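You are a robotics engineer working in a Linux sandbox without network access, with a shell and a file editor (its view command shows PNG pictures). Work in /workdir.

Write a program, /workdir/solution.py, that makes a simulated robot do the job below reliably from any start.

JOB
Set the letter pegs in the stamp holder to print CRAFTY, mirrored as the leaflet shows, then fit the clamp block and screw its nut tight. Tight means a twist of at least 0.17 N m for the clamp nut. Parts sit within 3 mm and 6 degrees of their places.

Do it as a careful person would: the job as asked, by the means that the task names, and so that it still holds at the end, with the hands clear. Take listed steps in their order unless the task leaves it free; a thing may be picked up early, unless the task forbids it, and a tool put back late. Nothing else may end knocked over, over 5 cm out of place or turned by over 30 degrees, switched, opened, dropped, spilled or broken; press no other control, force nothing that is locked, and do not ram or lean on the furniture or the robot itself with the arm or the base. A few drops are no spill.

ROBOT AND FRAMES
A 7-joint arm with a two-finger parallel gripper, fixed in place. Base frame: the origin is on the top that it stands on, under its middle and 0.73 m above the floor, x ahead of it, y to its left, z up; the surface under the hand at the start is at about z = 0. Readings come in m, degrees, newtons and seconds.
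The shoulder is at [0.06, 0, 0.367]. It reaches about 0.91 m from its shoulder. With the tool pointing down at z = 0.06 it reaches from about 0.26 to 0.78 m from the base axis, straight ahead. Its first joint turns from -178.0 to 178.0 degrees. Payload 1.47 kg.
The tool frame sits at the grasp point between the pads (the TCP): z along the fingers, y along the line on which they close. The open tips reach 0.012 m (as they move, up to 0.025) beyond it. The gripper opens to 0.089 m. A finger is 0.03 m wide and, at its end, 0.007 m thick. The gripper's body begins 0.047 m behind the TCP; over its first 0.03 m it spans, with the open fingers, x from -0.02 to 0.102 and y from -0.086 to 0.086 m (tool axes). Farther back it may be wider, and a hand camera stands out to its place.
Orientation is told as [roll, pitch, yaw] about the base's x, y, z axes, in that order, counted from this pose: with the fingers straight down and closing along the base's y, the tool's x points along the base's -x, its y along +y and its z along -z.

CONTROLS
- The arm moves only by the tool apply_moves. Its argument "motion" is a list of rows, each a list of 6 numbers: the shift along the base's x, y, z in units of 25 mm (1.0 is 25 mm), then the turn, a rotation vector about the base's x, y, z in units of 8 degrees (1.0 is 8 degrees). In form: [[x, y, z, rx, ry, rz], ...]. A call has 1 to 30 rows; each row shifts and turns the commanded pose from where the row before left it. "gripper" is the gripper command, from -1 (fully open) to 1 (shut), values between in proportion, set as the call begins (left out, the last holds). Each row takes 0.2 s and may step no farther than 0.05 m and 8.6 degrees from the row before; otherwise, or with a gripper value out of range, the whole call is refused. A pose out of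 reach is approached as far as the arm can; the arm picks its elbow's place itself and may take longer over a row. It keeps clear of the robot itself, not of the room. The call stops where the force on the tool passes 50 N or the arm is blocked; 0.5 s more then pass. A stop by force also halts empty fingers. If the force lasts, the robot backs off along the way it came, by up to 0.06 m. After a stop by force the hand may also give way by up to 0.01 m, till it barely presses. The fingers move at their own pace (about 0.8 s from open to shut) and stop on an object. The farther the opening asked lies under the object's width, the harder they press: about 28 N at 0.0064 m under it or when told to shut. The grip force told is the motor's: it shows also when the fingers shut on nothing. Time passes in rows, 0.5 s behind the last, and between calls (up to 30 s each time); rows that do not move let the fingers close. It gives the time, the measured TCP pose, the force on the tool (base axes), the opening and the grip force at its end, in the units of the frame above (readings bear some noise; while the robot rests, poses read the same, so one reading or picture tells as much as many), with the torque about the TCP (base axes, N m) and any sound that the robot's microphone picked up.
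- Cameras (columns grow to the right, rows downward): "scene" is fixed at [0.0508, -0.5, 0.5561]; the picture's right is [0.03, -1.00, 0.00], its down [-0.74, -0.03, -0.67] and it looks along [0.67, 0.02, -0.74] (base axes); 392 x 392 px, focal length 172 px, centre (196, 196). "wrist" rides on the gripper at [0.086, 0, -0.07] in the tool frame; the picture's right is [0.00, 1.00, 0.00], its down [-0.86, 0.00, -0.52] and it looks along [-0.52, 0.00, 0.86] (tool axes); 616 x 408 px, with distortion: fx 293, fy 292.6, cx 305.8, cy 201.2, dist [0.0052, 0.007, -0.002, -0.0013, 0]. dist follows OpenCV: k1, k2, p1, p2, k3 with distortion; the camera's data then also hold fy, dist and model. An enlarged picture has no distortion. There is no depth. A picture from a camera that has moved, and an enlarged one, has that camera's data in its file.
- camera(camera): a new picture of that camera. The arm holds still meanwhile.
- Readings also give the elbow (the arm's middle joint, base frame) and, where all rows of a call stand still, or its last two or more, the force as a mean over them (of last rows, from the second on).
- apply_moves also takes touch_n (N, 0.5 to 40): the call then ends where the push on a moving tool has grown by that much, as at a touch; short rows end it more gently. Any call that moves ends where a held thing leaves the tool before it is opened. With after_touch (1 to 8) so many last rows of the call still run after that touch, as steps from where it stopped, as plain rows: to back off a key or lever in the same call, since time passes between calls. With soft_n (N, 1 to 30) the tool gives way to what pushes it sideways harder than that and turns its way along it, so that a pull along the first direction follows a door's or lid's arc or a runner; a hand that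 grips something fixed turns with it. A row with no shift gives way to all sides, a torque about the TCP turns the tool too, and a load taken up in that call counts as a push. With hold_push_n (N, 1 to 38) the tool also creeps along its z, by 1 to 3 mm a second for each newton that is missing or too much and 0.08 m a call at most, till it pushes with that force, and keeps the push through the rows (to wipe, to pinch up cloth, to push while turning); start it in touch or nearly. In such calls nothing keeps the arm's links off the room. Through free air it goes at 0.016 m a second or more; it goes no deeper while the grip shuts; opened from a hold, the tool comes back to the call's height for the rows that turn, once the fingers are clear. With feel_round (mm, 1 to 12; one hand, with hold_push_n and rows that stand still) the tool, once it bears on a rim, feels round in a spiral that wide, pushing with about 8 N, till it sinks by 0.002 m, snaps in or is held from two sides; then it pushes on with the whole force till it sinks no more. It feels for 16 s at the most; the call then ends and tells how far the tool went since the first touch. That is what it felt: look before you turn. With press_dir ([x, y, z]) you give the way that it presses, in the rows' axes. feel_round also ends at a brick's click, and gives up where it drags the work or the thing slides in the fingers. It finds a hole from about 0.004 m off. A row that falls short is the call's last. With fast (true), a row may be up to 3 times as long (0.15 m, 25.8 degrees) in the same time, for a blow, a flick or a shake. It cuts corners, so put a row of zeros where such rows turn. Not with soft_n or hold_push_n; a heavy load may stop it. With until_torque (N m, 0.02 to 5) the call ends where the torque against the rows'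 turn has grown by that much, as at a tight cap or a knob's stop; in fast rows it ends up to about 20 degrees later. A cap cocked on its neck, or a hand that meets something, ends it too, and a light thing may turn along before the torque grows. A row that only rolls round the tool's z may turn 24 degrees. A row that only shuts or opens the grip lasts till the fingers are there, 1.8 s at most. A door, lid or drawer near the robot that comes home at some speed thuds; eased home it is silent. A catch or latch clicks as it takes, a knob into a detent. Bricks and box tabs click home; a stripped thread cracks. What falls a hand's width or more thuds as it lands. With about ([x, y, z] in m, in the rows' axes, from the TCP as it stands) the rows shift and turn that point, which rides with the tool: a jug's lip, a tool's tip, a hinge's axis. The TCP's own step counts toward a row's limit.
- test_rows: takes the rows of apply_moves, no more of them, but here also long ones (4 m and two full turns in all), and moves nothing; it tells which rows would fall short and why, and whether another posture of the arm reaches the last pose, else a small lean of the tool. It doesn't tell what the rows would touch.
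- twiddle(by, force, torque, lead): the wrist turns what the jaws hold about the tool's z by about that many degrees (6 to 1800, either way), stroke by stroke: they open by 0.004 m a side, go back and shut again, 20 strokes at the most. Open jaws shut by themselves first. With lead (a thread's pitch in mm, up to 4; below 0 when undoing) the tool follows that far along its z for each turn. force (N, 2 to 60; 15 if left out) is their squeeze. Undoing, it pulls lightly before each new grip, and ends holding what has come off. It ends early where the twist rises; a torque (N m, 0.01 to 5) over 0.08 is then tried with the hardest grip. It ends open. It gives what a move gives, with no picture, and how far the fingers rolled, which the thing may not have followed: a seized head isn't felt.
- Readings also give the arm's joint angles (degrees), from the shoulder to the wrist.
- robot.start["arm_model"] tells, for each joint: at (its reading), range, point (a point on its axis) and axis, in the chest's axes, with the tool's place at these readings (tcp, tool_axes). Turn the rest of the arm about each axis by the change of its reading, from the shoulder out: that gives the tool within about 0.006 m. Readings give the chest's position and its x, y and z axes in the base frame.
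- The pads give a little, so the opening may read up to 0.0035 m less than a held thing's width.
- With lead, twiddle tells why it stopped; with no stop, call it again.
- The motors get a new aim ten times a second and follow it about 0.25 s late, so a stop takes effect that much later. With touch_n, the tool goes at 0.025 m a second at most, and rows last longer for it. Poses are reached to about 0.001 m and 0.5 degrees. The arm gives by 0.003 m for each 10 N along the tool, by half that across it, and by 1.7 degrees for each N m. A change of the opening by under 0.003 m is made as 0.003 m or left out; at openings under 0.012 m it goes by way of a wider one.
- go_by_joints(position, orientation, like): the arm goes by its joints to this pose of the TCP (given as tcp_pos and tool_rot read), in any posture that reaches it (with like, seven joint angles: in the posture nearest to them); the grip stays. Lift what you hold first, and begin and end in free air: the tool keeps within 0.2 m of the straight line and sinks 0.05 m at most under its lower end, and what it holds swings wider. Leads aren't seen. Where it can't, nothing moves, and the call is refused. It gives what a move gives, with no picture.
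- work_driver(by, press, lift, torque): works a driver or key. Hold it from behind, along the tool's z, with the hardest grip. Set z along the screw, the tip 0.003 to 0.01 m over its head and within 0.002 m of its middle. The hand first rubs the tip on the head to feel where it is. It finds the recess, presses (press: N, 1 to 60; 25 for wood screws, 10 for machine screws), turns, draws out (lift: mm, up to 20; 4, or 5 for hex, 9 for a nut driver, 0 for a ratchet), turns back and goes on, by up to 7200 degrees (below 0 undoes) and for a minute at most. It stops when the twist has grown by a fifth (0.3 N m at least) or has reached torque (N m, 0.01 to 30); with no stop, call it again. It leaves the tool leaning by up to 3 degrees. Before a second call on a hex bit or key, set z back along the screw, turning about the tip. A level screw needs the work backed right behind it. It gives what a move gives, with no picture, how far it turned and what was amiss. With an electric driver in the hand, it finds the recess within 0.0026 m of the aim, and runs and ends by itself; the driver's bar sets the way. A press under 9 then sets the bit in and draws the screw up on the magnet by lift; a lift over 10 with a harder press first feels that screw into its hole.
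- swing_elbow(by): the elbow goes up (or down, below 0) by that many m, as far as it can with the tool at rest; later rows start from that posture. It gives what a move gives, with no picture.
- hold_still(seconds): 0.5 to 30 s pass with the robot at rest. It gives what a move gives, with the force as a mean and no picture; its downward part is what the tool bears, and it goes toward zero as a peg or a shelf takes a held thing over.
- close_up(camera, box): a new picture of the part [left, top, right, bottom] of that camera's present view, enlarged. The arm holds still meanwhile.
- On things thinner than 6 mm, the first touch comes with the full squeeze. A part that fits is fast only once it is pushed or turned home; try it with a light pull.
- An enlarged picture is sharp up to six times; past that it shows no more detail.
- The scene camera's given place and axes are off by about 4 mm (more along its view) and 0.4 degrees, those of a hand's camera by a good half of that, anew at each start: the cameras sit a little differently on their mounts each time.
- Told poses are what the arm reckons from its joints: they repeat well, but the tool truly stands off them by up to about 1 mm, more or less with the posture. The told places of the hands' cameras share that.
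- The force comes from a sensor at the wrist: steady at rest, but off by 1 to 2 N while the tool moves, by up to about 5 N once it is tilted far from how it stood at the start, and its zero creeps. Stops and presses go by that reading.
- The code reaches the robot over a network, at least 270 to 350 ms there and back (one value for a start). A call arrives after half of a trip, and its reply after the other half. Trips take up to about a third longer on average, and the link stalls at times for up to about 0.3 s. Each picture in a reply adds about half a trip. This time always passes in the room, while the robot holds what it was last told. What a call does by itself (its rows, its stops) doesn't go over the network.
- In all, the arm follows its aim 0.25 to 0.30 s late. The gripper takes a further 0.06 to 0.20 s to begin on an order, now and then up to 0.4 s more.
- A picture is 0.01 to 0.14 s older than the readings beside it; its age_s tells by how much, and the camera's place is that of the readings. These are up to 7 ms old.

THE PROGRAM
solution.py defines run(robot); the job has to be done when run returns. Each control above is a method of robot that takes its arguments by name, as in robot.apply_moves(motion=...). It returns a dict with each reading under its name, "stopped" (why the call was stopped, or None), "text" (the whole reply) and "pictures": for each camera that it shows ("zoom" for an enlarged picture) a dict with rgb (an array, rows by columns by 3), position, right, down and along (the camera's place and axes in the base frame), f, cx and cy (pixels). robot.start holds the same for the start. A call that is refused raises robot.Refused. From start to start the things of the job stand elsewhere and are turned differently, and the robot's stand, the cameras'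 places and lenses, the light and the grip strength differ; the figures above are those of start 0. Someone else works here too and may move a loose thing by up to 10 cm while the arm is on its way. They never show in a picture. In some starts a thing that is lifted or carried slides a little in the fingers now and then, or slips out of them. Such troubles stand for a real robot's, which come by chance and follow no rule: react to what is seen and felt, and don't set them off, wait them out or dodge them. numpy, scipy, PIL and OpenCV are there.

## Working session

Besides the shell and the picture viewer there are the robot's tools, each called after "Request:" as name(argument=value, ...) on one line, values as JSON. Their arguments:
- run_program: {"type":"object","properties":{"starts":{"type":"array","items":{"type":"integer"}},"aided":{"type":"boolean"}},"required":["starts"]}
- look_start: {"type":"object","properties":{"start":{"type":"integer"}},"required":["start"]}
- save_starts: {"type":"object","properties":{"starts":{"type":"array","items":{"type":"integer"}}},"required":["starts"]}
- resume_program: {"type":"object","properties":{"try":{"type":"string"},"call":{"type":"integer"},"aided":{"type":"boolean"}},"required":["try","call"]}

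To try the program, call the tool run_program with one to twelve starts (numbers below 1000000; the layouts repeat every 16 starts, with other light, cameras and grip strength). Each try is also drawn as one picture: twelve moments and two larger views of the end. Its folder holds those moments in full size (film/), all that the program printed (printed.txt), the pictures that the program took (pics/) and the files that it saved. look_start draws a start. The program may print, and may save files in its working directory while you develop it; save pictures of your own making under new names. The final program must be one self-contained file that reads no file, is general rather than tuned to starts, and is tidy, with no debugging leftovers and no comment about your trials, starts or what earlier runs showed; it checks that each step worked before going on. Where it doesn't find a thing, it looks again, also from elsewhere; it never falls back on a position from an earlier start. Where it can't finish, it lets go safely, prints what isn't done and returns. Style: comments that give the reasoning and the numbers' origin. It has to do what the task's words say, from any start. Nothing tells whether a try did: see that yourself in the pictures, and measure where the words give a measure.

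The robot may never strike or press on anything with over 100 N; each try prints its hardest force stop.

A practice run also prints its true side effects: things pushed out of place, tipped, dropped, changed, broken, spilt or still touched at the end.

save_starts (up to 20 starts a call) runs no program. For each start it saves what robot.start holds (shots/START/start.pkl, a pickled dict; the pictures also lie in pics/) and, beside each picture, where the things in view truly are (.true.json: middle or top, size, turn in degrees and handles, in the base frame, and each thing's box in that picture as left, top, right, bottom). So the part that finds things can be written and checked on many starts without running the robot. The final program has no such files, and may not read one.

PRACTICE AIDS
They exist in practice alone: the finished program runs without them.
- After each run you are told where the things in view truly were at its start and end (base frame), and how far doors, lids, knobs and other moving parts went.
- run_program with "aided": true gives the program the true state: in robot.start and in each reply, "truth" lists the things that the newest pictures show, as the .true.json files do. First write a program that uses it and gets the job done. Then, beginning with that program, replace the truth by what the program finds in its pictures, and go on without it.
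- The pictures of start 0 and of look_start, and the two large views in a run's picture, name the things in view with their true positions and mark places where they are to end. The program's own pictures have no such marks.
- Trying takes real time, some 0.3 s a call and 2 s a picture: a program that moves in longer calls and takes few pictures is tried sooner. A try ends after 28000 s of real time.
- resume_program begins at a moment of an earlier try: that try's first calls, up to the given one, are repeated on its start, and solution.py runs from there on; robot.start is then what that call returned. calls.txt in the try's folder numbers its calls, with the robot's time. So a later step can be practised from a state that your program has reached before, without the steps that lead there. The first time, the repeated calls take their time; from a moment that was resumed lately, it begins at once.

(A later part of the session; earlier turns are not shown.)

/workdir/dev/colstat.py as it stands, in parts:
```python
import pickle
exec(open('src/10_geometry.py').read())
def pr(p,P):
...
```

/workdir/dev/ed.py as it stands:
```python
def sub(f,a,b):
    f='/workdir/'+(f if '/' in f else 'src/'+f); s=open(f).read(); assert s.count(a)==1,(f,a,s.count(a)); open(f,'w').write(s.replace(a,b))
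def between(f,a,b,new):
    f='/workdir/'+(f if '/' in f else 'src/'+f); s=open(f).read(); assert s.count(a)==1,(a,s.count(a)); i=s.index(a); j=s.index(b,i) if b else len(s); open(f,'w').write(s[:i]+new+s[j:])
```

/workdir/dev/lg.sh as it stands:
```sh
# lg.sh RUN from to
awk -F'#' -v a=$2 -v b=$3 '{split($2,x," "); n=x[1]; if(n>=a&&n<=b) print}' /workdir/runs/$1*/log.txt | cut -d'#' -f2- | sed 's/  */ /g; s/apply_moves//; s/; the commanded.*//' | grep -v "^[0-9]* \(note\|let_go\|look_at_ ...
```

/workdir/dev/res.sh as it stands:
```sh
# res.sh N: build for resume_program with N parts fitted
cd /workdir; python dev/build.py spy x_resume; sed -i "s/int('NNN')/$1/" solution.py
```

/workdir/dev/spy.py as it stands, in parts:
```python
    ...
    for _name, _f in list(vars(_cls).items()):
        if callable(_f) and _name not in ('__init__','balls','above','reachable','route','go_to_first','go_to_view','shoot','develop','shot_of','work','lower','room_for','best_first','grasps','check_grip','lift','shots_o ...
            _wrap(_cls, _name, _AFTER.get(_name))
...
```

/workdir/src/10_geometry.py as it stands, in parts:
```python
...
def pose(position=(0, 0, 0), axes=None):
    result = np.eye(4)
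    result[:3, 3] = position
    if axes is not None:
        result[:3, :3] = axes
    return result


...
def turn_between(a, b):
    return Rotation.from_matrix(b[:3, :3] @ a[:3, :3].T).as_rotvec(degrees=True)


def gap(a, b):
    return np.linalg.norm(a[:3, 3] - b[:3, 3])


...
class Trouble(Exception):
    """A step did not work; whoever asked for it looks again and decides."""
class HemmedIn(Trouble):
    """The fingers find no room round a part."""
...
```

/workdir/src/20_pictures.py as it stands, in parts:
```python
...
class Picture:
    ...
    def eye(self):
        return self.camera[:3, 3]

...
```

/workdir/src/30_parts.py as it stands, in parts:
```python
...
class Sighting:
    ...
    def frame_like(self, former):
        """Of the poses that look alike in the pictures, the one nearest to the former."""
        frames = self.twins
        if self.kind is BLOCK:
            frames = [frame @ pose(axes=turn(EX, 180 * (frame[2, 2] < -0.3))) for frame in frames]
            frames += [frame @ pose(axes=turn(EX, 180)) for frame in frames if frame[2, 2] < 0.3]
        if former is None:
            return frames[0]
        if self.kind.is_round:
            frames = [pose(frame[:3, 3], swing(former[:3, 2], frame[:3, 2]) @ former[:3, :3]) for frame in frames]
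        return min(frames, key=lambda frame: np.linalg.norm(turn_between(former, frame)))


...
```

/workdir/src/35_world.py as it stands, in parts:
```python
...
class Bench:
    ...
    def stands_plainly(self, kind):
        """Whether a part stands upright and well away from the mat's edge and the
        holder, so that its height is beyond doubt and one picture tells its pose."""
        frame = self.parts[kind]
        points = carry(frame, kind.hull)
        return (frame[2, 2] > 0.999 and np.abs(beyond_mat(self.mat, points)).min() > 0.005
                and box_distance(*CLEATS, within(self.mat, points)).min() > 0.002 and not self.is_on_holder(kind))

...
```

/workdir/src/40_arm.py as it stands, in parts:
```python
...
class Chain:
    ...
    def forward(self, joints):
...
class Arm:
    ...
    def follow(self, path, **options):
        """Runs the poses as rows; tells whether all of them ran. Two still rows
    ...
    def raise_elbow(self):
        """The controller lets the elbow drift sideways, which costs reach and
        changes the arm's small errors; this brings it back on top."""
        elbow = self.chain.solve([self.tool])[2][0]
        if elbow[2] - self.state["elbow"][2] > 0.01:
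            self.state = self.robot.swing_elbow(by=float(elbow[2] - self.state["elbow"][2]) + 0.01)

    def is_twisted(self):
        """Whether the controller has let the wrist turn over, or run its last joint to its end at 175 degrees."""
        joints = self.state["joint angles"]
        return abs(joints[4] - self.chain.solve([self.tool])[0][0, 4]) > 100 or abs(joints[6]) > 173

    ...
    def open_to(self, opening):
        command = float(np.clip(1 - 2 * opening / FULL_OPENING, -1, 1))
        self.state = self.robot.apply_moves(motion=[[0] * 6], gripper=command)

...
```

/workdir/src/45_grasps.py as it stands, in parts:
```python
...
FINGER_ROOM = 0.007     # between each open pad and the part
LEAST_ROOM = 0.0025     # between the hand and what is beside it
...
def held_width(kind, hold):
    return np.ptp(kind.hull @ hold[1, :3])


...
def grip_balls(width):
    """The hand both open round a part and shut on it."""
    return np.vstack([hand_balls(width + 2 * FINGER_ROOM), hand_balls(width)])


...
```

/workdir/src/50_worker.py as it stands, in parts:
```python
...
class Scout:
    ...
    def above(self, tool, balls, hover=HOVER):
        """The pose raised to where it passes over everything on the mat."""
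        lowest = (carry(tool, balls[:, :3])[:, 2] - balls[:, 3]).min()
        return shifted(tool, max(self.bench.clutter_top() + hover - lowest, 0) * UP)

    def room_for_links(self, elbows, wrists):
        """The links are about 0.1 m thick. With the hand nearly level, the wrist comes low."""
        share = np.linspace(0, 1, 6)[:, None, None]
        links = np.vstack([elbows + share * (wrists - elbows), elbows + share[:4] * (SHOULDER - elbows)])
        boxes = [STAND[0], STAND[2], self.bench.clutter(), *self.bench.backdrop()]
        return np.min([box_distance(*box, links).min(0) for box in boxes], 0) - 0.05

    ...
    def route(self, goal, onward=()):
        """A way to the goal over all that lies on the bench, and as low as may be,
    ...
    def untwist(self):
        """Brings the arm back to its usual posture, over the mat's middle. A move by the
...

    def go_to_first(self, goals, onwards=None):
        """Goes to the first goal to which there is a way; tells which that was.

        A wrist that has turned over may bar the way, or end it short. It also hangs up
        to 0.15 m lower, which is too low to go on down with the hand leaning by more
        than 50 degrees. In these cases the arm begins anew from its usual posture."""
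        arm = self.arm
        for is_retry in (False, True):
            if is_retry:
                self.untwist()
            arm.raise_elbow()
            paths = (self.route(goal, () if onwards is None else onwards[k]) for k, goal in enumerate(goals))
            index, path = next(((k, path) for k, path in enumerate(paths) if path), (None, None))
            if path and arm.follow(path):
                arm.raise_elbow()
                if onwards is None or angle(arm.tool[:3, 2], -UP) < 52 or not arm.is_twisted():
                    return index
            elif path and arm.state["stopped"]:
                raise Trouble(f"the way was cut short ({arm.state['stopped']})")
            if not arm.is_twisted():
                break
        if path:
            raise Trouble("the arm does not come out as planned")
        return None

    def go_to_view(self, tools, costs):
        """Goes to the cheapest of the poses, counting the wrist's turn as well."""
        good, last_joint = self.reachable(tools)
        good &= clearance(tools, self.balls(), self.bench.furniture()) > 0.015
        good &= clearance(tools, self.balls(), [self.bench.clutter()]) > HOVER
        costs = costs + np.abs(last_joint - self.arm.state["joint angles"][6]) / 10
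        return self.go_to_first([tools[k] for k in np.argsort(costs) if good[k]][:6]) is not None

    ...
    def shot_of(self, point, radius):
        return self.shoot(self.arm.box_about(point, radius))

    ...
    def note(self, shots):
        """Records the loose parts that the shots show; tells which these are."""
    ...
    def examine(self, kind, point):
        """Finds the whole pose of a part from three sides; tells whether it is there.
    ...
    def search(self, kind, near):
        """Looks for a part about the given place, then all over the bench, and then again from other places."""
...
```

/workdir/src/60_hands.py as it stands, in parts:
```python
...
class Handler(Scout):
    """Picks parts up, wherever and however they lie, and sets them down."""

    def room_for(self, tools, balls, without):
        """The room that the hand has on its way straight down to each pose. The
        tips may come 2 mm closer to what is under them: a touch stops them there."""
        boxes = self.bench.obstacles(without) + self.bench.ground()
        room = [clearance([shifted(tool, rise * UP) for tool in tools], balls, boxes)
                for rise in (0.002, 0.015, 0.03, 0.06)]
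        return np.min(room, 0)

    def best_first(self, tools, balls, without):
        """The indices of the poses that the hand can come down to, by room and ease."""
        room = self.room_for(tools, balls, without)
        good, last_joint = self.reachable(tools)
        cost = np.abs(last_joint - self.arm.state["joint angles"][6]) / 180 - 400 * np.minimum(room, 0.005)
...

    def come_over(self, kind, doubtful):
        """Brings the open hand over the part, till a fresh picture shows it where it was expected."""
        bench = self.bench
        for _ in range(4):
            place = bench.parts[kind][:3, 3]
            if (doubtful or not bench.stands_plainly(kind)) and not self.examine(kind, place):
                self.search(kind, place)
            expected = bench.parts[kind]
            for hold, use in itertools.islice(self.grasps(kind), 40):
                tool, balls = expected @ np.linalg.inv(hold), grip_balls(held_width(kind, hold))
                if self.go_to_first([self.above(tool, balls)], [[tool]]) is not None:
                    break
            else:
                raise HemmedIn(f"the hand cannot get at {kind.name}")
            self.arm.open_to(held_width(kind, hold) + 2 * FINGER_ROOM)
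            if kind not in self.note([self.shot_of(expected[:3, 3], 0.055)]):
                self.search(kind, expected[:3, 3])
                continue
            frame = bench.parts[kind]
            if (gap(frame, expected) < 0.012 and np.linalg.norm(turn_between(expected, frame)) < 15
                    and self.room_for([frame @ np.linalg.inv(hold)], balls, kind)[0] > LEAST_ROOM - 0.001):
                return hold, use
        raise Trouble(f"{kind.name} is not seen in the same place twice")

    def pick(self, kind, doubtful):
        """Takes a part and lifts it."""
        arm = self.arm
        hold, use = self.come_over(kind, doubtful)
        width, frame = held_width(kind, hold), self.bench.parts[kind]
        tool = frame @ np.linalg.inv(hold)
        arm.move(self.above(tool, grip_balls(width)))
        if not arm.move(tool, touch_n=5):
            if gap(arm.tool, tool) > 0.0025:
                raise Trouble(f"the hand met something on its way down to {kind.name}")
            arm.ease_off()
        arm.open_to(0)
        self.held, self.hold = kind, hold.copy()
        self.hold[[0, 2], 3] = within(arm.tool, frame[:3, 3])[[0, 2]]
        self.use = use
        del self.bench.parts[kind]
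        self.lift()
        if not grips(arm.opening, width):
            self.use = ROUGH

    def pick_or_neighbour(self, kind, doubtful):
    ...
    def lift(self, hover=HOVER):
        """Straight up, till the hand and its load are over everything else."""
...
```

```bash
cd /workdir; sh dev/lg.sh 041_start83 295 480 | grep -v "^[0-9]* \(bring\|~ askew x1\|= hold\|~ seated\|= True\|make_out\|examine\|recover\|pick\|= peg [^F]\|= clamp\)" | cut -c1-140
```

```text
295 .  {'touch_n': 12} z0.0864 w0.0000 F [-0.6, -0.3, 0.0] q7 -127 stopped in row 1: the held thing left the tool; th 
295 !! peg F is not in the fingers
298 search peg F
312 ~ askew x3 peg F 0.86 [ 95. 99. 13. 16. 100.] at [27.5 0.1 41.2] err [-2.4 1. 0.2] dyaw 0.2 tilt 90/90
322 ~ askew x3 peg F 0.90 [92. 98. 15. 40. 95.] at [27.4 -0.1 41.2] err [-1.2 -0.4 0.2] dyaw 0.5 tilt 90/90
326 = peg F 0.87 at [27. 0.1 41.2] err [-2.7 1.4 0.2] dyaw 0.7 tilt 90/90
335 ~ askew x3 peg F 0.90 [90. 98. 12. 40. 95.] at [27.6 -0.2 40.9] err [-1.1 -0.6 -0.1] dyaw 0.2 tilt 90/90
339 = peg F 0.89 at [27.3 -0.1 40.9] err [-2.6 1.1 -0.1] dyaw 0.1 tilt 90/90
348 ~ askew x3 peg F 0.90 [91. 99. 12. 40. 95.] at [27.5 -0.1 41.1] err [-1.1 -0.5 0.1] dyaw 0.2 tilt 90/90
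352 = peg F 0.89 at [27.1 -0.2 41.1] err [-2.9 1.1 0.1] dyaw 0.0 tilt 90/90
361 ~ askew x3 peg F 0.91 [92. 98. 15. 40. 95.] at [27.6 -0.1 41.3] err [-1. -0.6 0.3] dyaw 0.3 tilt 90/90
365 = peg F 0.87 at [26.9 -0.1 41.3] err [-3. 1.3 0.3] dyaw 0.3 tilt 90/90
365 !! peg F is not seen in the same place twice
365 !! peg F is not seen in the same place twice
378 ~ askew x3 peg F 0.89 [89. 98. 12. 40. 95.] at [27.7 -0.1 41.1] err [-1. -0.6 0.1] dyaw 0.1 tilt 90/90
382 = peg F 0.89 at [27.2 -0.1 41.1] err [-2.7 1.1 0.1] dyaw -0.2 tilt 90/90
391 ~ askew x3 peg F 0.90 [91. 98. 16. 40. 95.] at [27.5 0.1 41.1] err [-1. -0.4 0.1] dyaw 0.4 tilt 90/90
395 = peg F 0.89 at [28.4 -0.2 41.1] err [-0.5 -1.2 0.1] dyaw 0.4 tilt 90/90
395 = rough w 26 hold [ 0. 0. 24.5] pitch 0
397 .  {'touch_n': 5} z0.0657 w0.0400 F [-1.49, -0.09, 0.43] q7 20 
398 .  {'gripper': 1.0} z0.0752 w0.0011 F [-2.15, 0.2, 9.93] q7 20 
399 .  {'touch_n': 12} z0.0872 w0.0000 F [-1.4, 0.1, 0.3] q7 21 stopped in row 1: the held thing left the tool; th 
399 !! peg F is not in the fingers
402 search peg F
415 ~ askew x3 peg F 0.85 [ 91. 99. 11. 19. 100.] at [28. 0.9 41.2] err [-2.5 1.3 0.2] dyaw -0.4 tilt 90/90
425 ~ askew x3 peg F 0.94 [94. 97. 16. 47. 96.] at [28. 1. 41.1] err [-1. -0.1 0.1] dyaw -0.1 tilt 90/90
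429 = peg F 0.90 at [27.4 1.1 41.1] err [-2.7 1.8 0.1] dyaw 0.2 tilt 90/90
438 ~ askew x3 peg F 0.95 [95. 99. 15. 47. 96.] at [27.9 0.9 41.1] err [-1.1 -0.1 0.1] dyaw -0.1 tilt 90/90
442 = peg F 0.90 at [27.4 1.2 41.1] err [-2.7 1.9 0.1] dyaw 0.1 tilt 90/90
451 ~ askew x3 peg F 0.92 [90. 98. 16. 47. 95.] at [28. 0.9 41.2] err [-1. -0.2 0.2] dyaw 0.0 tilt 90/90
455 = peg F 0.89 at [27.5 1.1 41.2] err [-2.7 1.8 0.2] dyaw 0.1 tilt 90/90
465 ~ askew x3 peg F 0.94 [95. 98. 16. 47. 96.] at [28.1 1. 41.1] err [-0.9 -0.2 0.1] dyaw -0.2 tilt 90/90
469 = peg F 0.92 at [27.6 1. 41.1] err [-2.6 1.6 0.1] dyaw -0.0 tilt 90/90
469 !! peg F is not seen in the same place twice
469 !! peg F is not seen in the same place twice
```

```bash
cd /workdir; sh dev/lg.sh 041_start83 640 790 | grep -v "^[0-9]* \(bring\|~ askew x1\|= hold\|~ seated\|= True\|make_out\|examine\|recover\|pick\|= peg [^F]\|= clamp\)" | cut -c1-140; sh dev/lg.sh 041_start95 140 185 | cut -c1-140
```

```text
651 ~ askew x3 peg F 0.95 [96. 98. 17. 47. 96.] at [28.2 1. 41.1] err [-0.9 -0.2 0.1] dyaw -0.2 tilt 90/90
655 = peg F 0.90 at [29. 0.8 41.1] err [-0.3 -0.9 0.1] dyaw -0.1 tilt 90/90
655 = rough w 25 hold [ 0. 0. 24.6] pitch 0
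657 .  {'touch_n': 5} z0.0660 w0.0400 F [-2.0, 0.1, -0.03] q7 19 
658 .  {'gripper': 1.0} z0.0747 w0.0020 F [-3.23, 0.1, 8.83] q7 19 
659 .  {'touch_n': 12} z0.0831 w0.0000 F [-1.8, 0.1, -0.1] q7 20 stopped in row 1: the held thing left the tool; th 
659 !! peg F is not in the fingers
662 search peg F
675 ~ askew x3 peg F 0.88 [ 96. 99. 11. 22. 100.] at [28.9 0.7 41.3] err [-3. 1.5 0.3] dyaw -0.2 tilt 90/90
685 ~ askew x3 peg F 0.94 [95. 98. 15. 45. 95.] at [28.7 0.8 41.2] err [-1.6 0.3 0.2] dyaw 0.1 tilt 90/90
689 = peg F 0.89 at [28.5 0.8 41.2] err [-3.1 1.8 0.2] dyaw 0.2 tilt 90/90
698 ~ askew x3 peg F 0.87 [82. 99. 15. 45. 95.] at [28.8 0.8 41.2] err [-1.5 0.2 0.2] dyaw 0.6 tilt 90/90
702 = peg F 0.90 at [28.3 1. 41.2] err [-3.1 2.1 0.2] dyaw 0.5 tilt 90/90
711 ~ askew x3 peg F 0.93 [94. 98. 16. 45. 95.] at [28.9 0.8 41.1] err [-1.5 0.1 0.1] dyaw -0.1 tilt 90/90
715 = peg F 0.91 at [28.6 0.8 41.1] err [-3.1 1.8 0.1] dyaw 0.1 tilt 90/90
725 ~ askew x3 peg F 0.92 [92. 98. 16. 45. 95.] at [28.8 0.7 40.9] err [-1.6 0.1 -0.1] dyaw -0.2 tilt 90/90
729 = peg F 0.90 at [29.3 0.6 40.9] err [-1.3 -0.3 -0.1] dyaw -0.1 tilt 90/90
729 = rough w 25 hold [ 0. 0. 24.6] pitch 0
731 .  {'touch_n': 5} z0.0655 w0.0400 F [-2.03, 0.15, -0.09] q7 23 
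732 .  {'gripper': 1.0} z0.0754 w0.0009 F [-3.01, 0.58, 9.13] q7 23 
733 .  {'touch_n': 12} z0.0860 w0.0000 F [-2.3, 0.1, 0.1] q7 24 stopped in row 1: the held thing left the tool; th 
733 !! peg F is not in the fingers
736 search peg F
749 ~ askew x3 peg F 0.89 [ 96. 99. 10. 26. 100.] at [29.7 -0.3 41.1] err [-2.1 1.2 0.1] dyaw -0.1 tilt 90/90
759 ~ askew x3 peg F 0.90 [92. 98. 15. 38. 96.] at [29.5 -0.2 41.2] err [-0.7 0.1 0.2] dyaw 0.2 tilt 90/90
763 = peg F 0.88 at [29.3 -0. 41.2] err [-2.2 1.7 0.2] dyaw 0.3 tilt 90/90
772 ~ askew x3 peg F 0.88 [ 88. 100. 14. 38. 96.] at [29.5 -0.2 41.2] err [-0.8 0. 0.2] dyaw 0.2 tilt 90/90
776 = peg F 0.88 at [30.4 -0.3 41.2] err [-0.2 -0.7 0.2] dyaw 0.1 tilt 90/90
776 = rough w 26 hold [ 0. 0. 24.4] pitch 0
778 .  {'touch_n': 5} z0.0656 w0.0400 F [-1.86, -0.02, -0.06] q7 21 
779 .  {'gripper': 1.0} z0.0753 w0.0009 F [-2.56, 1.1, 8.75] q7 21 
780 .  {'touch_n': 12} z0.0882 w0.0000 F [-1.9, 0.2, -0.3] q7 22 stopped in row 1: the held thing left the tool; th 
780 !! peg F is not in the fingers
783 search peg F
147 ~ askew x3 peg T 0.94 [91. 99. 6. 50. 90.] at [-53.5 41.9 16.7] err [0.2 1. 0.7] dyaw 0.1 tilt 90/90
151 = peg T 1.01 at [-53.1 41.2 16. ] err [-0.5 0.6 0. ] dyaw 0.1 tilt 90/90
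151 = turning w 16 hold [-2. 0. 29.] pitch 30
153 .  {'touch_n': 5} z0.0397 w0.0287 F [-0.46, 0.08, -0.01] q7 -13 
154 .  {'gripper': 1.0} z0.0398 w0.0157 F [-0.53, 0.11, 0.17] q7 -13 
155 .  {'touch_n': 12} z0.1068 w0.0157 F [-0.5, 0.17, -0.23] q7 -22 
155 set_down
155 bring_over_spot
157 untwist
159 !! by joints [-52.9, -16.2, -1.2, 138.3, -0.4, 58.0, -6.4]
161 !! the arm does not come out as planned
161 !! the arm does not come out as planned
161 recover
162 set_down
162 bring_over_spot
165 ~ held 0.78 [ 72. 100. 68. 50. 100.] was [-3. 0. 29.1] true [-4.9 -0.3 30. ]
165 = hold [-4.6 0. 29.7] swivel 62.0 err [-0.2 0.2 1.4] dyaw -0.1 tilt 2/3
167 .  {'touch_n': 4} z0.0429 w0.0157 F [-0.5, 2.19, 6.17] q7 155 stopped in row 4: touch
172 review
175 ~ seated 0.84 [ 80. 84. 0. 50. 100.]
175 = True [-0. -0.3 0. ] err [ 1.1 -0.9 -0.2] dyaw 0.7 tilt 0/0
175 pick peg T
175 examine peg T
```

```bash
cd /workdir; python - <<'EOF'
exec(open('/workdir/dev/ed.py').read())
between('50_worker.py', '    def go_to_first(', '    def go_to_view(', '''    def links_stay_clear(self, onward):
        """Whether the arm, as it truly stands, has room to go on: a wrist that has
        turned over hangs up to 0.15 m lower than planned."""
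        points = self.arm.chain.forward(np.radians([self.arm.state["joint angles"]]))[2]
        return all(self.room_for_links(points[:, 3], points[:, 5] + tool[:3, 3] - self.arm.tool[:3, 3])[0] > -0.01
                   for tool in onward)

    def go_to_first(self, goals, onwards=None):
        """Goes to the first goal to which there is a way; tells which that was."""
        arm = self.arm
        arm.raise_elbow()
        for index, goal in enumerate(goals):
            onward = () if onwards is None else onwards[index]
            path = self.route(goal, onward)
            if not path and arm.is_twisted():
                self.untwist()
                path = self.route(goal, onward)
            if path:
                has_arrived = arm.follow(path)
                if arm.state["stopped"]:
                    raise Trouble(f"the way was cut short ({arm.state['stopped']})")
                arm.raise_elbow()
                if has_arrived and self.links_stay_clear(onward):
                    return index
                self.untwist()
        return None

''')
between('60_hands.py', '    def come_over(', '    def pick(', '''    def come_over(self, kind, doubtful):
        """Brings the open hand over the part, till a fresh picture shows it where it was expected."""
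        bench = self.bench
        for _ in range(4):
            place = bench.parts[kind][:3, 3]
            is_plain = not doubtful and bench.stands_plainly(kind)
            is_examined = not is_plain and self.examine(kind, place)
            if not is_plain and not is_examined:
                self.search(kind, place)
            expected = bench.parts[kind]
            for hold, use in self.grasps_in_turn(kind):
                tool, balls = expected @ np.linalg.inv(hold), grip_balls(held_width(kind, hold))
                if self.go_to_first([self.above(tool, balls)], [[tool]]) is not None:
                    break
            else:
                raise HemmedIn(f"the hand cannot get at {kind.name}")
            self.arm.open_to(held_width(kind, hold) + 2 * FINGER_ROOM)
            if kind not in self.note([self.shot_of(expected[:3, 3], 0.055)]):
                self.search(kind, expected[:3, 3])
                continue
            # Three pictures tell better than one which way round a part lies.
            if is_examined and not kind.is_round:
                bench.parts[kind] = nearest_turned([bench.parts[kind] @ pose(axes=twin) for twin in kind.twins]
                                                   + [bench.parts[kind]], expected)
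            frame = bench.parts[kind]
            if (gap(frame, expected) < 0.012 and np.linalg.norm(turn_between(expected, frame)) < 15
                    and self.room_for([frame @ np.linalg.inv(hold)], balls, kind)[0] > LEAST_ROOM - 0.001):
                return hold, use
        raise Trouble(f"{kind.name} is not seen in the same place twice")

''')
sub('60_hands.py', '''    def come_over(''', '''    def grasps_in_turn(self, kind):
        """The forty best holds. Those next to each other are much alike, so for each
        time in a row that the part has got away, the first five go to the back."""
        grasps = itertools.islice(self.grasps(kind), 40)
        put_off = list(itertools.islice(grasps, 5 * (self.misses % 4)))
        return itertools.chain(grasps, put_off[::-1])

    def come_over(''')
sub('60_hands.py', '''        del self.bench.parts[kind]
        self.lift()
        if not grips''', '''        del self.bench.parts[kind]
        self.misses += 1
        self.lift()
        self.misses = 0
        if not grips''')
sub('60_hands.py', '''and sets them down."""

''', '''and sets them down."""

    def __init__(self, robot):
        super().__init__(robot)
        self.misses = 0     # grips in a row that did not bring their part up

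''')
sub('30_parts.py', "        return min(frames, key=lambda frame: np.linalg.norm(turn_between(former, frame)))", "        return nearest_turned(frames, former)")
sub('10_geometry.py', '''def gap(a, b):''', '''def nearest_turned(frames, other):
    return min(frames, key=lambda frame: np.linalg.norm(turn_between(other, frame)))


def gap(a, b):''')
sub('dev/spy.py', "'attempt',", "'attempt','links_stay_clear','grasps_in_turn',")
EOF
grep -n "twins=" src/30_parts.py
```

```text
77:                twins=[np.eye(3), *(turn(axis, 180) for axis in (EX, EY, UP))],
90:             twins=[turn(EX, roll) @ turn(UP, yaw) for roll in (0, 90) for yaw in (0, 180)],
96:           twins=[np.eye(3), turn(EX, 180)], rests=[turn(EX, roll) for roll in (0, 90, 180)], relief=HUB_LINES)
```

```bash
cd /workdir; python - <<'EOF'
exec(open('/workdir/dev/ed.py').read())
sub('60_hands.py', '''            if is_examined and not kind.is_round:
                bench.parts[kind] = nearest_turned([bench.parts[kind] @ pose(axes=twin) for twin in kind.twins]
                                                   + [bench.parts[kind]], expected)
            frame = bench.parts[kind]
''', '''            twins = kind.twins if is_examined else [np.eye(3)]
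            bench.parts[kind] = frame = nearest_turned([bench.parts[kind] @ pose(axes=twin) for twin in twins], expected)
''')
EOF
sh dev/res.sh 2; cp -r src backup/src_$(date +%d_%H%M)
```

```text
2148 lines
```

Request:
resume_program(try="041_start83", call=298, aided=true)

```text
start 83: the program ran to its end; ended at 1621 s after 593 calls; force stops 0; side effects: none; picture: runs/042_start83/film.png
truly, at the start (base frame, m): red letter peg middle [0.747, -0.062, 0.018], turned -26.0 degrees; white letter peg middle [0.431, 0.042, 0.024], turned 1.0 degrees; orange letter peg middle [0.669, -0.154, 0.024], turned 134.0 degrees; blue letter peg middle [0.625, 0.073, 0.01], turned -70.0 degrees; yellow letter peg middle [0.842, -0.24, 0.018], turned 128.0 degrees; green letter peg middle [0.432, -0.103, 0.024], turned -115.0 degrees; clamp block middle [0.71, -0.14, 0.016], turned -36.0 degrees; clamp nut middle [0.571, 0.032, 0.012], turned 62.0 degrees; purple letter peg middle [0.407, 0.159, 0.024], turned 45.0 degrees; stamp leaflet middle [0.718, 0.145, 0.133], turned -45.0 degrees; stamp holder middle [0.52, -0.053, 0.033], turned -45.0 degrees; stamp project board middle [0.52, -0.053, 0.007], turned -45.0 degrees
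truly, at the end (base frame, m): red letter peg middle [0.479, -0.018, 0.048], turned -30.0 degrees; white letter peg middle [0.504, -0.037, 0.041], turned 30.0 degrees; orange letter peg middle [0.53, -0.063, 0.045], turned 50.0 degrees; green letter peg middle [0.432, -0.103, 0.024], turned -115.0 degrees; clamp block middle [0.71, -0.14, 0.016], turned -36.0 degrees; clamp nut middle [0.571, 0.032, 0.012], turned 62.0 degrees; stamp holder middle [0.524, -0.054, 0.039], turned -41.0 degrees; stamp project board middle [0.52, -0.053, 0.007], turned -45.0 degrees; pink letter peg middle [0.569, -0.202, 0.024], turned -45.0 degrees; stamp leaflet middle [0.718, 0.145, 0.133], turned -45.0 degrees; sample on an easel middle [0.981, -0.118, 0.119], turned -57.0 degrees
Setback: peg F is not in the fingers.
Setback: peg F is not in the fingers.
Setback: peg F is not in the fingers.
Setback: peg F is not in the fingers.
Setback: peg F is not in the fingers.
Setback: the way was cut short (stopped in row 3: the held thing left the tool; the commanded pose is now the measured one).
While freeing the hand: peg F is not in the fingers.
Setback: the hand met something on its way down to peg F.
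Setback: the hand met something on its way down to peg F.
Setback: the hand met something on its way down to peg F.
Setback: the hand met something on its way down to peg F.
Setback: the hand met something on its way down to peg F.
Setback: the hand met something on its way down to peg F.
Setback: the hand met something on its way down to peg F.
Setback: the hand met something on its way down to peg F.
Setback: the hand met something on its way down to peg F.
Setback: the hand met something on its way down to peg F.
Setback: the hand met something on its way down to peg F.
Setback: the hand met something on its way down to peg F.
Setback: the hand met something on its way down to peg F.
Setback: the hand met something on its way down to peg F.
Setback: the hand met something on its way down to peg F.
Setback: the hand met something on its way down to peg F.
Setback: the hand met something on its way down to peg F.
Setback: the hand met something on its way down to peg F.
Setback: the hand met something on its way down to peg F.
Stopped: too much has gone wrong. Not done: fit peg F, fit peg A, fit peg R, fit peg C, fit clamp block, fit clamp nut, check peg P, check peg E.
t 1621 cpu 162 calls 591
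```

```bash
cd /workdir; sh dev/lg.sh 042 30 215 | grep -v "^[0-9]* \(bring\|~ askew x1\|= hold\|~ seated\|= True\|make_out\|examine\|recover\|pick\|search\|= peg\|= clamp\|!! peg F\)" | cut -c1-150
```

```text
30 = mount [-0.7 1.2 1.2] holder z -0.1 [-0.6 -0.7] dyaw 0.01
39 ~ askew x3 peg F 0.94 [ 93. 99. 11. 47. 100.] at [27.7 0.6 40.8] err [-0.9 -0.5 -0.2] dyaw -0.2 tilt 90/90
48 ~ askew x3 peg F 0.89 [85. 98. 13. 45. 96.] at [27.7 0.3 40.9] err [-1.1 -0.7 -0.1] dyaw -0.1 tilt 90/90
52 = rough w 26 hold [ 0. 0. 24.5] pitch 0
54 .  {'touch_n': 5} z0.0654 w0.0400 F [-1.19, -0.23, 0.29] q7 25 
55 .  {'gripper': 1.0} z0.0749 w0.0015 F [-1.83, 0.24, 10.71] q7 25 
56 .  {'touch_n': 12} z0.0841 w0.0000 F [-1.2, -0.2, 0.1] q7 26 stopped in row 1: the held thing left the tool; th 
72 ~ askew x3 peg F 0.87 [ 95. 100. 11. 21. 100.] at [27.9 1.5 41.1] err [-2.5 1.4 0.1] dyaw -0.2 tilt 90/90
82 ~ askew x3 peg F 0.88 [82. 97. 16. 50. 96.] at [28. 1.7 41.2] err [-0.9 0.1 0.2] dyaw 0.1 tilt 90/90
86 = rough w 25 hold [-8. -0. 24.6] pitch 0
88 .  {'touch_n': 5} z0.0657 w0.0387 F [-1.22, 0.04, 0.37] q7 26 
89 .  {'gripper': 1.0} z0.0755 w0.0004 F [-1.71, 0.53, 9.67] q7 26 
90 .  {'touch_n': 12} z0.0857 w0.0000 F [-1.2, -0.1, 0.3] q7 27 stopped in row 1: the held thing left the tool; th 
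106 ~ askew x3 peg F 0.86 [ 93. 99. 8. 20. 100.] at [30.7 1.3 41.2] err [-2.8 1.2 0.2] dyaw 0.2 tilt 90/90
116 ~ askew x3 peg F 0.94 [95. 98. 16. 45. 95.] at [30.7 1.5 41.1] err [-1.1 -0. 0.1] dyaw 0.1 tilt 90/90
120 = rough w 38 hold [ 0. 0. 23.8] pitch 0
122 .  {'touch_n': 5} z0.0650 w0.0519 F [-1.36, 0.13, 0.44] q7 -1 
123 .  {'gripper': 1.0} z0.0747 w0.0187 F [-2.38, 1.13, 8.4] q7 -0 
124 .  {'touch_n': 12} z0.0790 w0.0000 F [-1.5, 0.4, 0.1] q7 -0 stopped in row 1: the held thing left the tool; th 
140 ~ askew x3 peg F 0.95 [94. 99. 9. 50. 97.] at [34. 0.6 41. ] err [-1.4 0. 0. ] dyaw -0.0 tilt 90/90
149 ~ askew x3 peg F 0.88 [90. 99. 15. 35. 96.] at [34.1 0.6 41. ] err [-1.4 -0.1 -0. ] dyaw 0.1 tilt 90/90
154 = rough w 33 hold [ 8. -0. 24.1] pitch 0
156 .  {'touch_n': 5} z0.0649 w0.0469 F [-1.41, 0.41, 0.29] q7 -154 
157 .  {'gripper': 1.0} z0.0714 w0.0165 F [-0.97, 0.31, 6.13] q7 -154 
158 .  {'touch_n': 12} z0.0827 w0.0000 F [-1.6, 0.7, 0.4] q7 -154 stopped in row 1: the held thing left the tool; th 
174 ~ askew x3 peg F 0.96 [95. 99. 9. 50. 97.] at [35.1 2.1 40.9] err [-0.6 -0.7 -0.1] dyaw -0.2 tilt 90/90
183 ~ askew x3 peg F 0.88 [89. 97. 16. 38. 95.] at [35.2 2.2 40.9] err [-0.5 -0.7 -0.1] dyaw -0.2 tilt 90/90
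188 = rough w 25 hold [-0. 0. 24.6] pitch 0
190 .  {'touch_n': 5} z0.0657 w0.0400 F [-1.45, 0.51, 0.0] q7 -140 
191 .  {'gripper': 1.0} z0.0749 w0.0015 F [-3.18, 0.31, 9.1] q7 -140 
192 .  {'touch_n': 12} z0.0854 w0.0000 F [-1.6, 0.3, 0.1] q7 -140 stopped in row 1: the held thing left the tool; th 
208 ~ askew x3 peg F 0.95 [94. 98. 12. 50. 99.] at [33.9 2. 41.2] err [-1.6 0.1 0.2] dyaw 0.2 tilt 90/90
```

View /workdir/runs/042_start83/film.png

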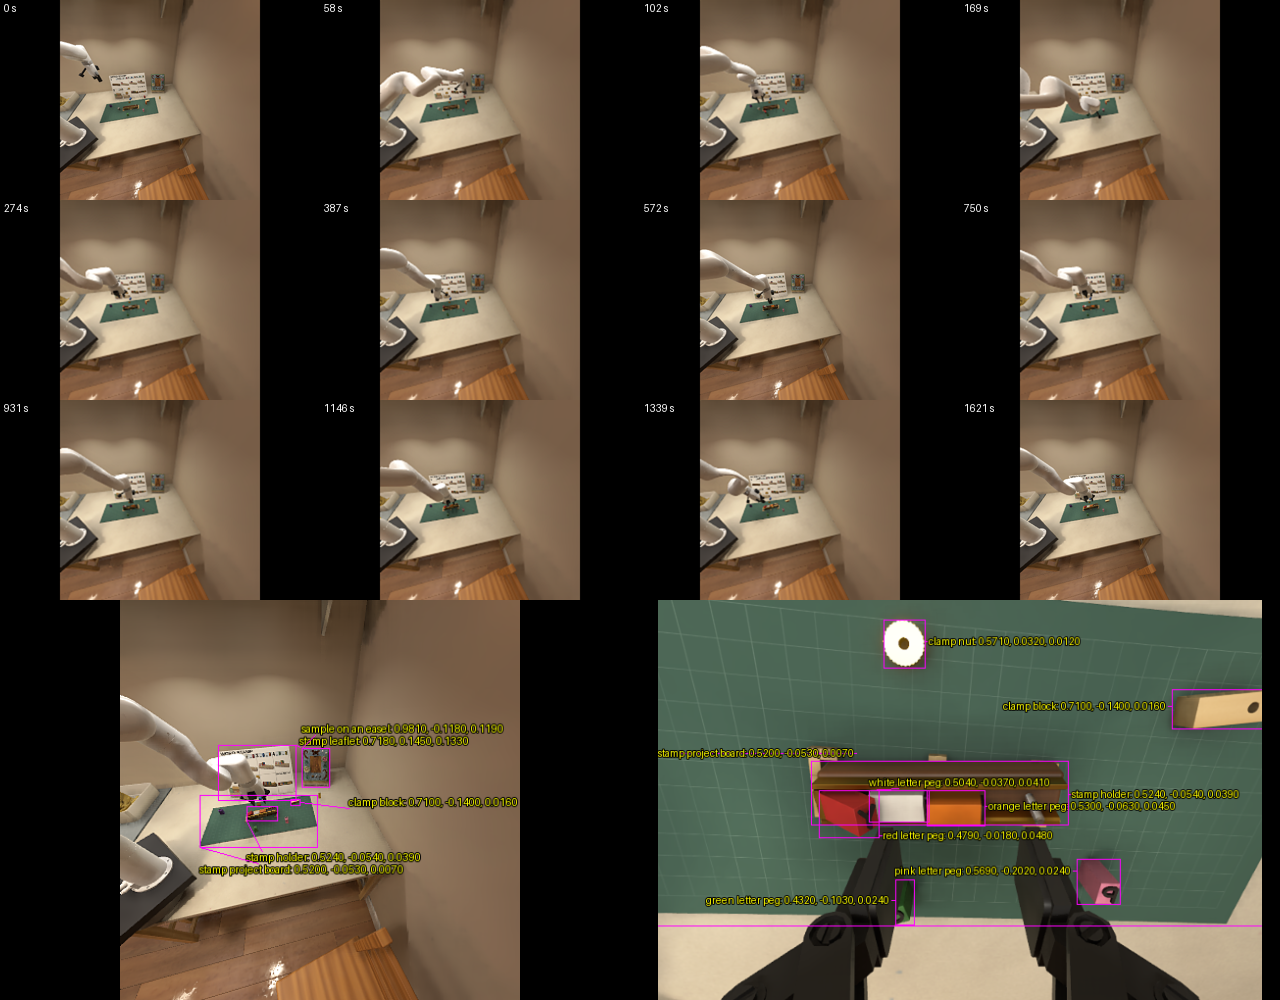

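```bash
cd /workdir; sh dev/lg.sh 042 208 262 | grep -v "^[0-9]* \(bring\|~ askew x1\|make_out\|examine\|recover\|pick\|search\|= peg\|= clamp\|!! peg F\)" | cut -c1-170;  sh dev/lg.sh 041_start83 880 1000 | grep -v "^[0-9]* \(bring\|~ askew x1\|= hold\|~ seated\|= True\|make_out\|examine\|recover\|pick\|search\|= peg\|= clamp\|!! peg F\)" | cut -c1-150 | head -30
```

```text
208 ~ askew x3 peg F 0.95 [94. 98. 12. 50. 99.] at [33.9 2. 41.2] err [-1.6 0.1 0.2] dyaw 0.2 tilt 90/90
217 ~ askew x3 peg F 0.93 [96. 98. 14. 43. 95.] at [34. 1.9 40.9] err [-1.6 -0.1 -0.1] dyaw 0.2 tilt 90/90
221 = rough w 25 hold [-8. 0. 24.7] pitch 0
223 .  {'touch_n': 5} z0.0658 w0.0387 F [-1.65, 0.3, -0.06] q7 23 
224 .  {'gripper': 1.0} z0.0719 w0.0092 F [-2.05, 0.06, 6.18] q7 23 
225 .  {'touch_n': 12} z0.1104 w0.0055 F [-1.86, 0.4, -1.41] q7 25 
225 set_down
225 put_aside
227 .  {} z0.1384 w0.0000 F [-1.6, 0.4, 0.0] q7 29 stopped in row 3: the held thing left the tool; th 
227 !! the way was cut short (stopped in row 3: the held thing left the tool
227 !! the way was cut short (stopped in row 3: the held thing left the tool
243 ~ askew x3 peg F 0.84 [86. 96. 26. 50. 95.] at [12.4 2.9 45.3] err [-1.1 -0. 0.3] dyaw -0.4 tilt 88/87
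252 ~ askew x3 peg F 0.79 [84. 84. 28. 50. 97.] at [12.2 2.7 45. ] err [-1.4 -0. 0.1] dyaw -0.3 tilt 88/87
256 = turning w 36 hold [-6. 0. 22.2] pitch 10
258 .  {'touch_n': 5} z0.0739 w0.0499 F [-1.7, -0.2, 0.5] q7 -47 stopped in row 2: touch
258 !! the hand met something on its way down to peg F
892 ~ askew x3 peg F 0.93 [95. 99. 14. 43. 95.] at [30.2 0.7 41. ] err [-0.6 0.1 -0. ] dyaw 0.0 tilt 90/90
896 = rough w 25 hold [ 0. 0. 24.6] pitch 0
898 .  {'touch_n': 5} z0.0653 w0.0400 F [-2.03, 0.28, -0.09] q7 14 
899 .  {'gripper': 1.0} z0.0749 w0.0020 F [-2.28, 0.4, 9.65] q7 15 
900 .  {'touch_n': 12} z0.0799 w0.0000 F [-2.0, 0.1, 0.0] q7 15 stopped in row 1: the held thing left the tool; th 
917 ~ askew x3 peg F 0.91 [91. 97. 16. 47. 89.] at [30.3 -3.1 38.6] err [-1.2 0.3 0.6] dyaw 0.0 tilt 90/90
926 ~ askew x3 peg F 0.81 [86. 98. 23. 22. 92.] at [30.3 -3.2 38.5] err [-1.3 0.3 0.5] dyaw 0.0 tilt 90/90
931 = rough w 16 hold [ 0. -0. 27.1] pitch 0
933 .  {'touch_n': 5} z0.0661 w0.0288 F [-1.87, 0.36, -0.27] q7 -142 
934 .  {'gripper': 1.0} z0.0663 w0.0161 F [-1.59, 0.74, -0.17] q7 -142 
935 .  {'touch_n': 12} z0.1109 w0.0161 F [-1.97, 0.45, -0.41] q7 -142 
935 set_down
935 put_aside
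937 leave_here
938 .  {'touch_n': 3} z0.0439 w0.0156 F [-1.8, 0.3, -0.4] q7 -122 stopped in row 3: touch
945 review
957 ~ askew x3 peg F 0.94 [ 90. 98. 0. 50. 100.] at [-159.9 -10.4 16.6] err [-1.1 -0.6 0.6] dyaw -0.1 tilt 90/90
961 = turning w 16 hold [ 2. 0. 21.] pitch 0
963 .  {'touch_n': 5} z0.0375 w0.0299 F [-1.67, 0.29, -0.27] q7 -110 
964 .  {'gripper': 1.0} z0.0374 w0.0161 F [-1.74, 0.24, -0.13] q7 -110 
965 .  {'touch_n': 12} z0.1043 w0.0161 F [-1.73, 0.32, -0.49] q7 -124 
965 set_down
968 ~ held 0.76 [ 85. 98. 0. 0. 100.] was [ 2.4 0. 21.4] true [ 0.8 0. 21.6]
970 .  {'touch_n': 4} z0.0371 w0.0156 F [-3.56, -0.19, 5.87] q7 -74 stopped in row 4: touch
982 ~ askew x3 peg F 0.98 [ 99. 95. 0. 50. 100.] at [-160.4 -11.3 16.5] err [-0.7 -0.2 0.5] dyaw -0.4 tilt 90/90
986 = turning w 16 hold [-2. 0. 23.] pitch 20
988 .  {'touch_n': 5} z0.0369 w0.0299 F [-1.44, 0.5, -0.33] q7 32 
989 .  {'gripper': 1.0} z0.0369 w0.0156 F [-1.45, 0.53, -0.28] q7 32 
990 .  {'touch_n': 12} z0.1039 w0.0156 F [-1.62, 0.47, -0.56] q7 44 
990 set_down
```

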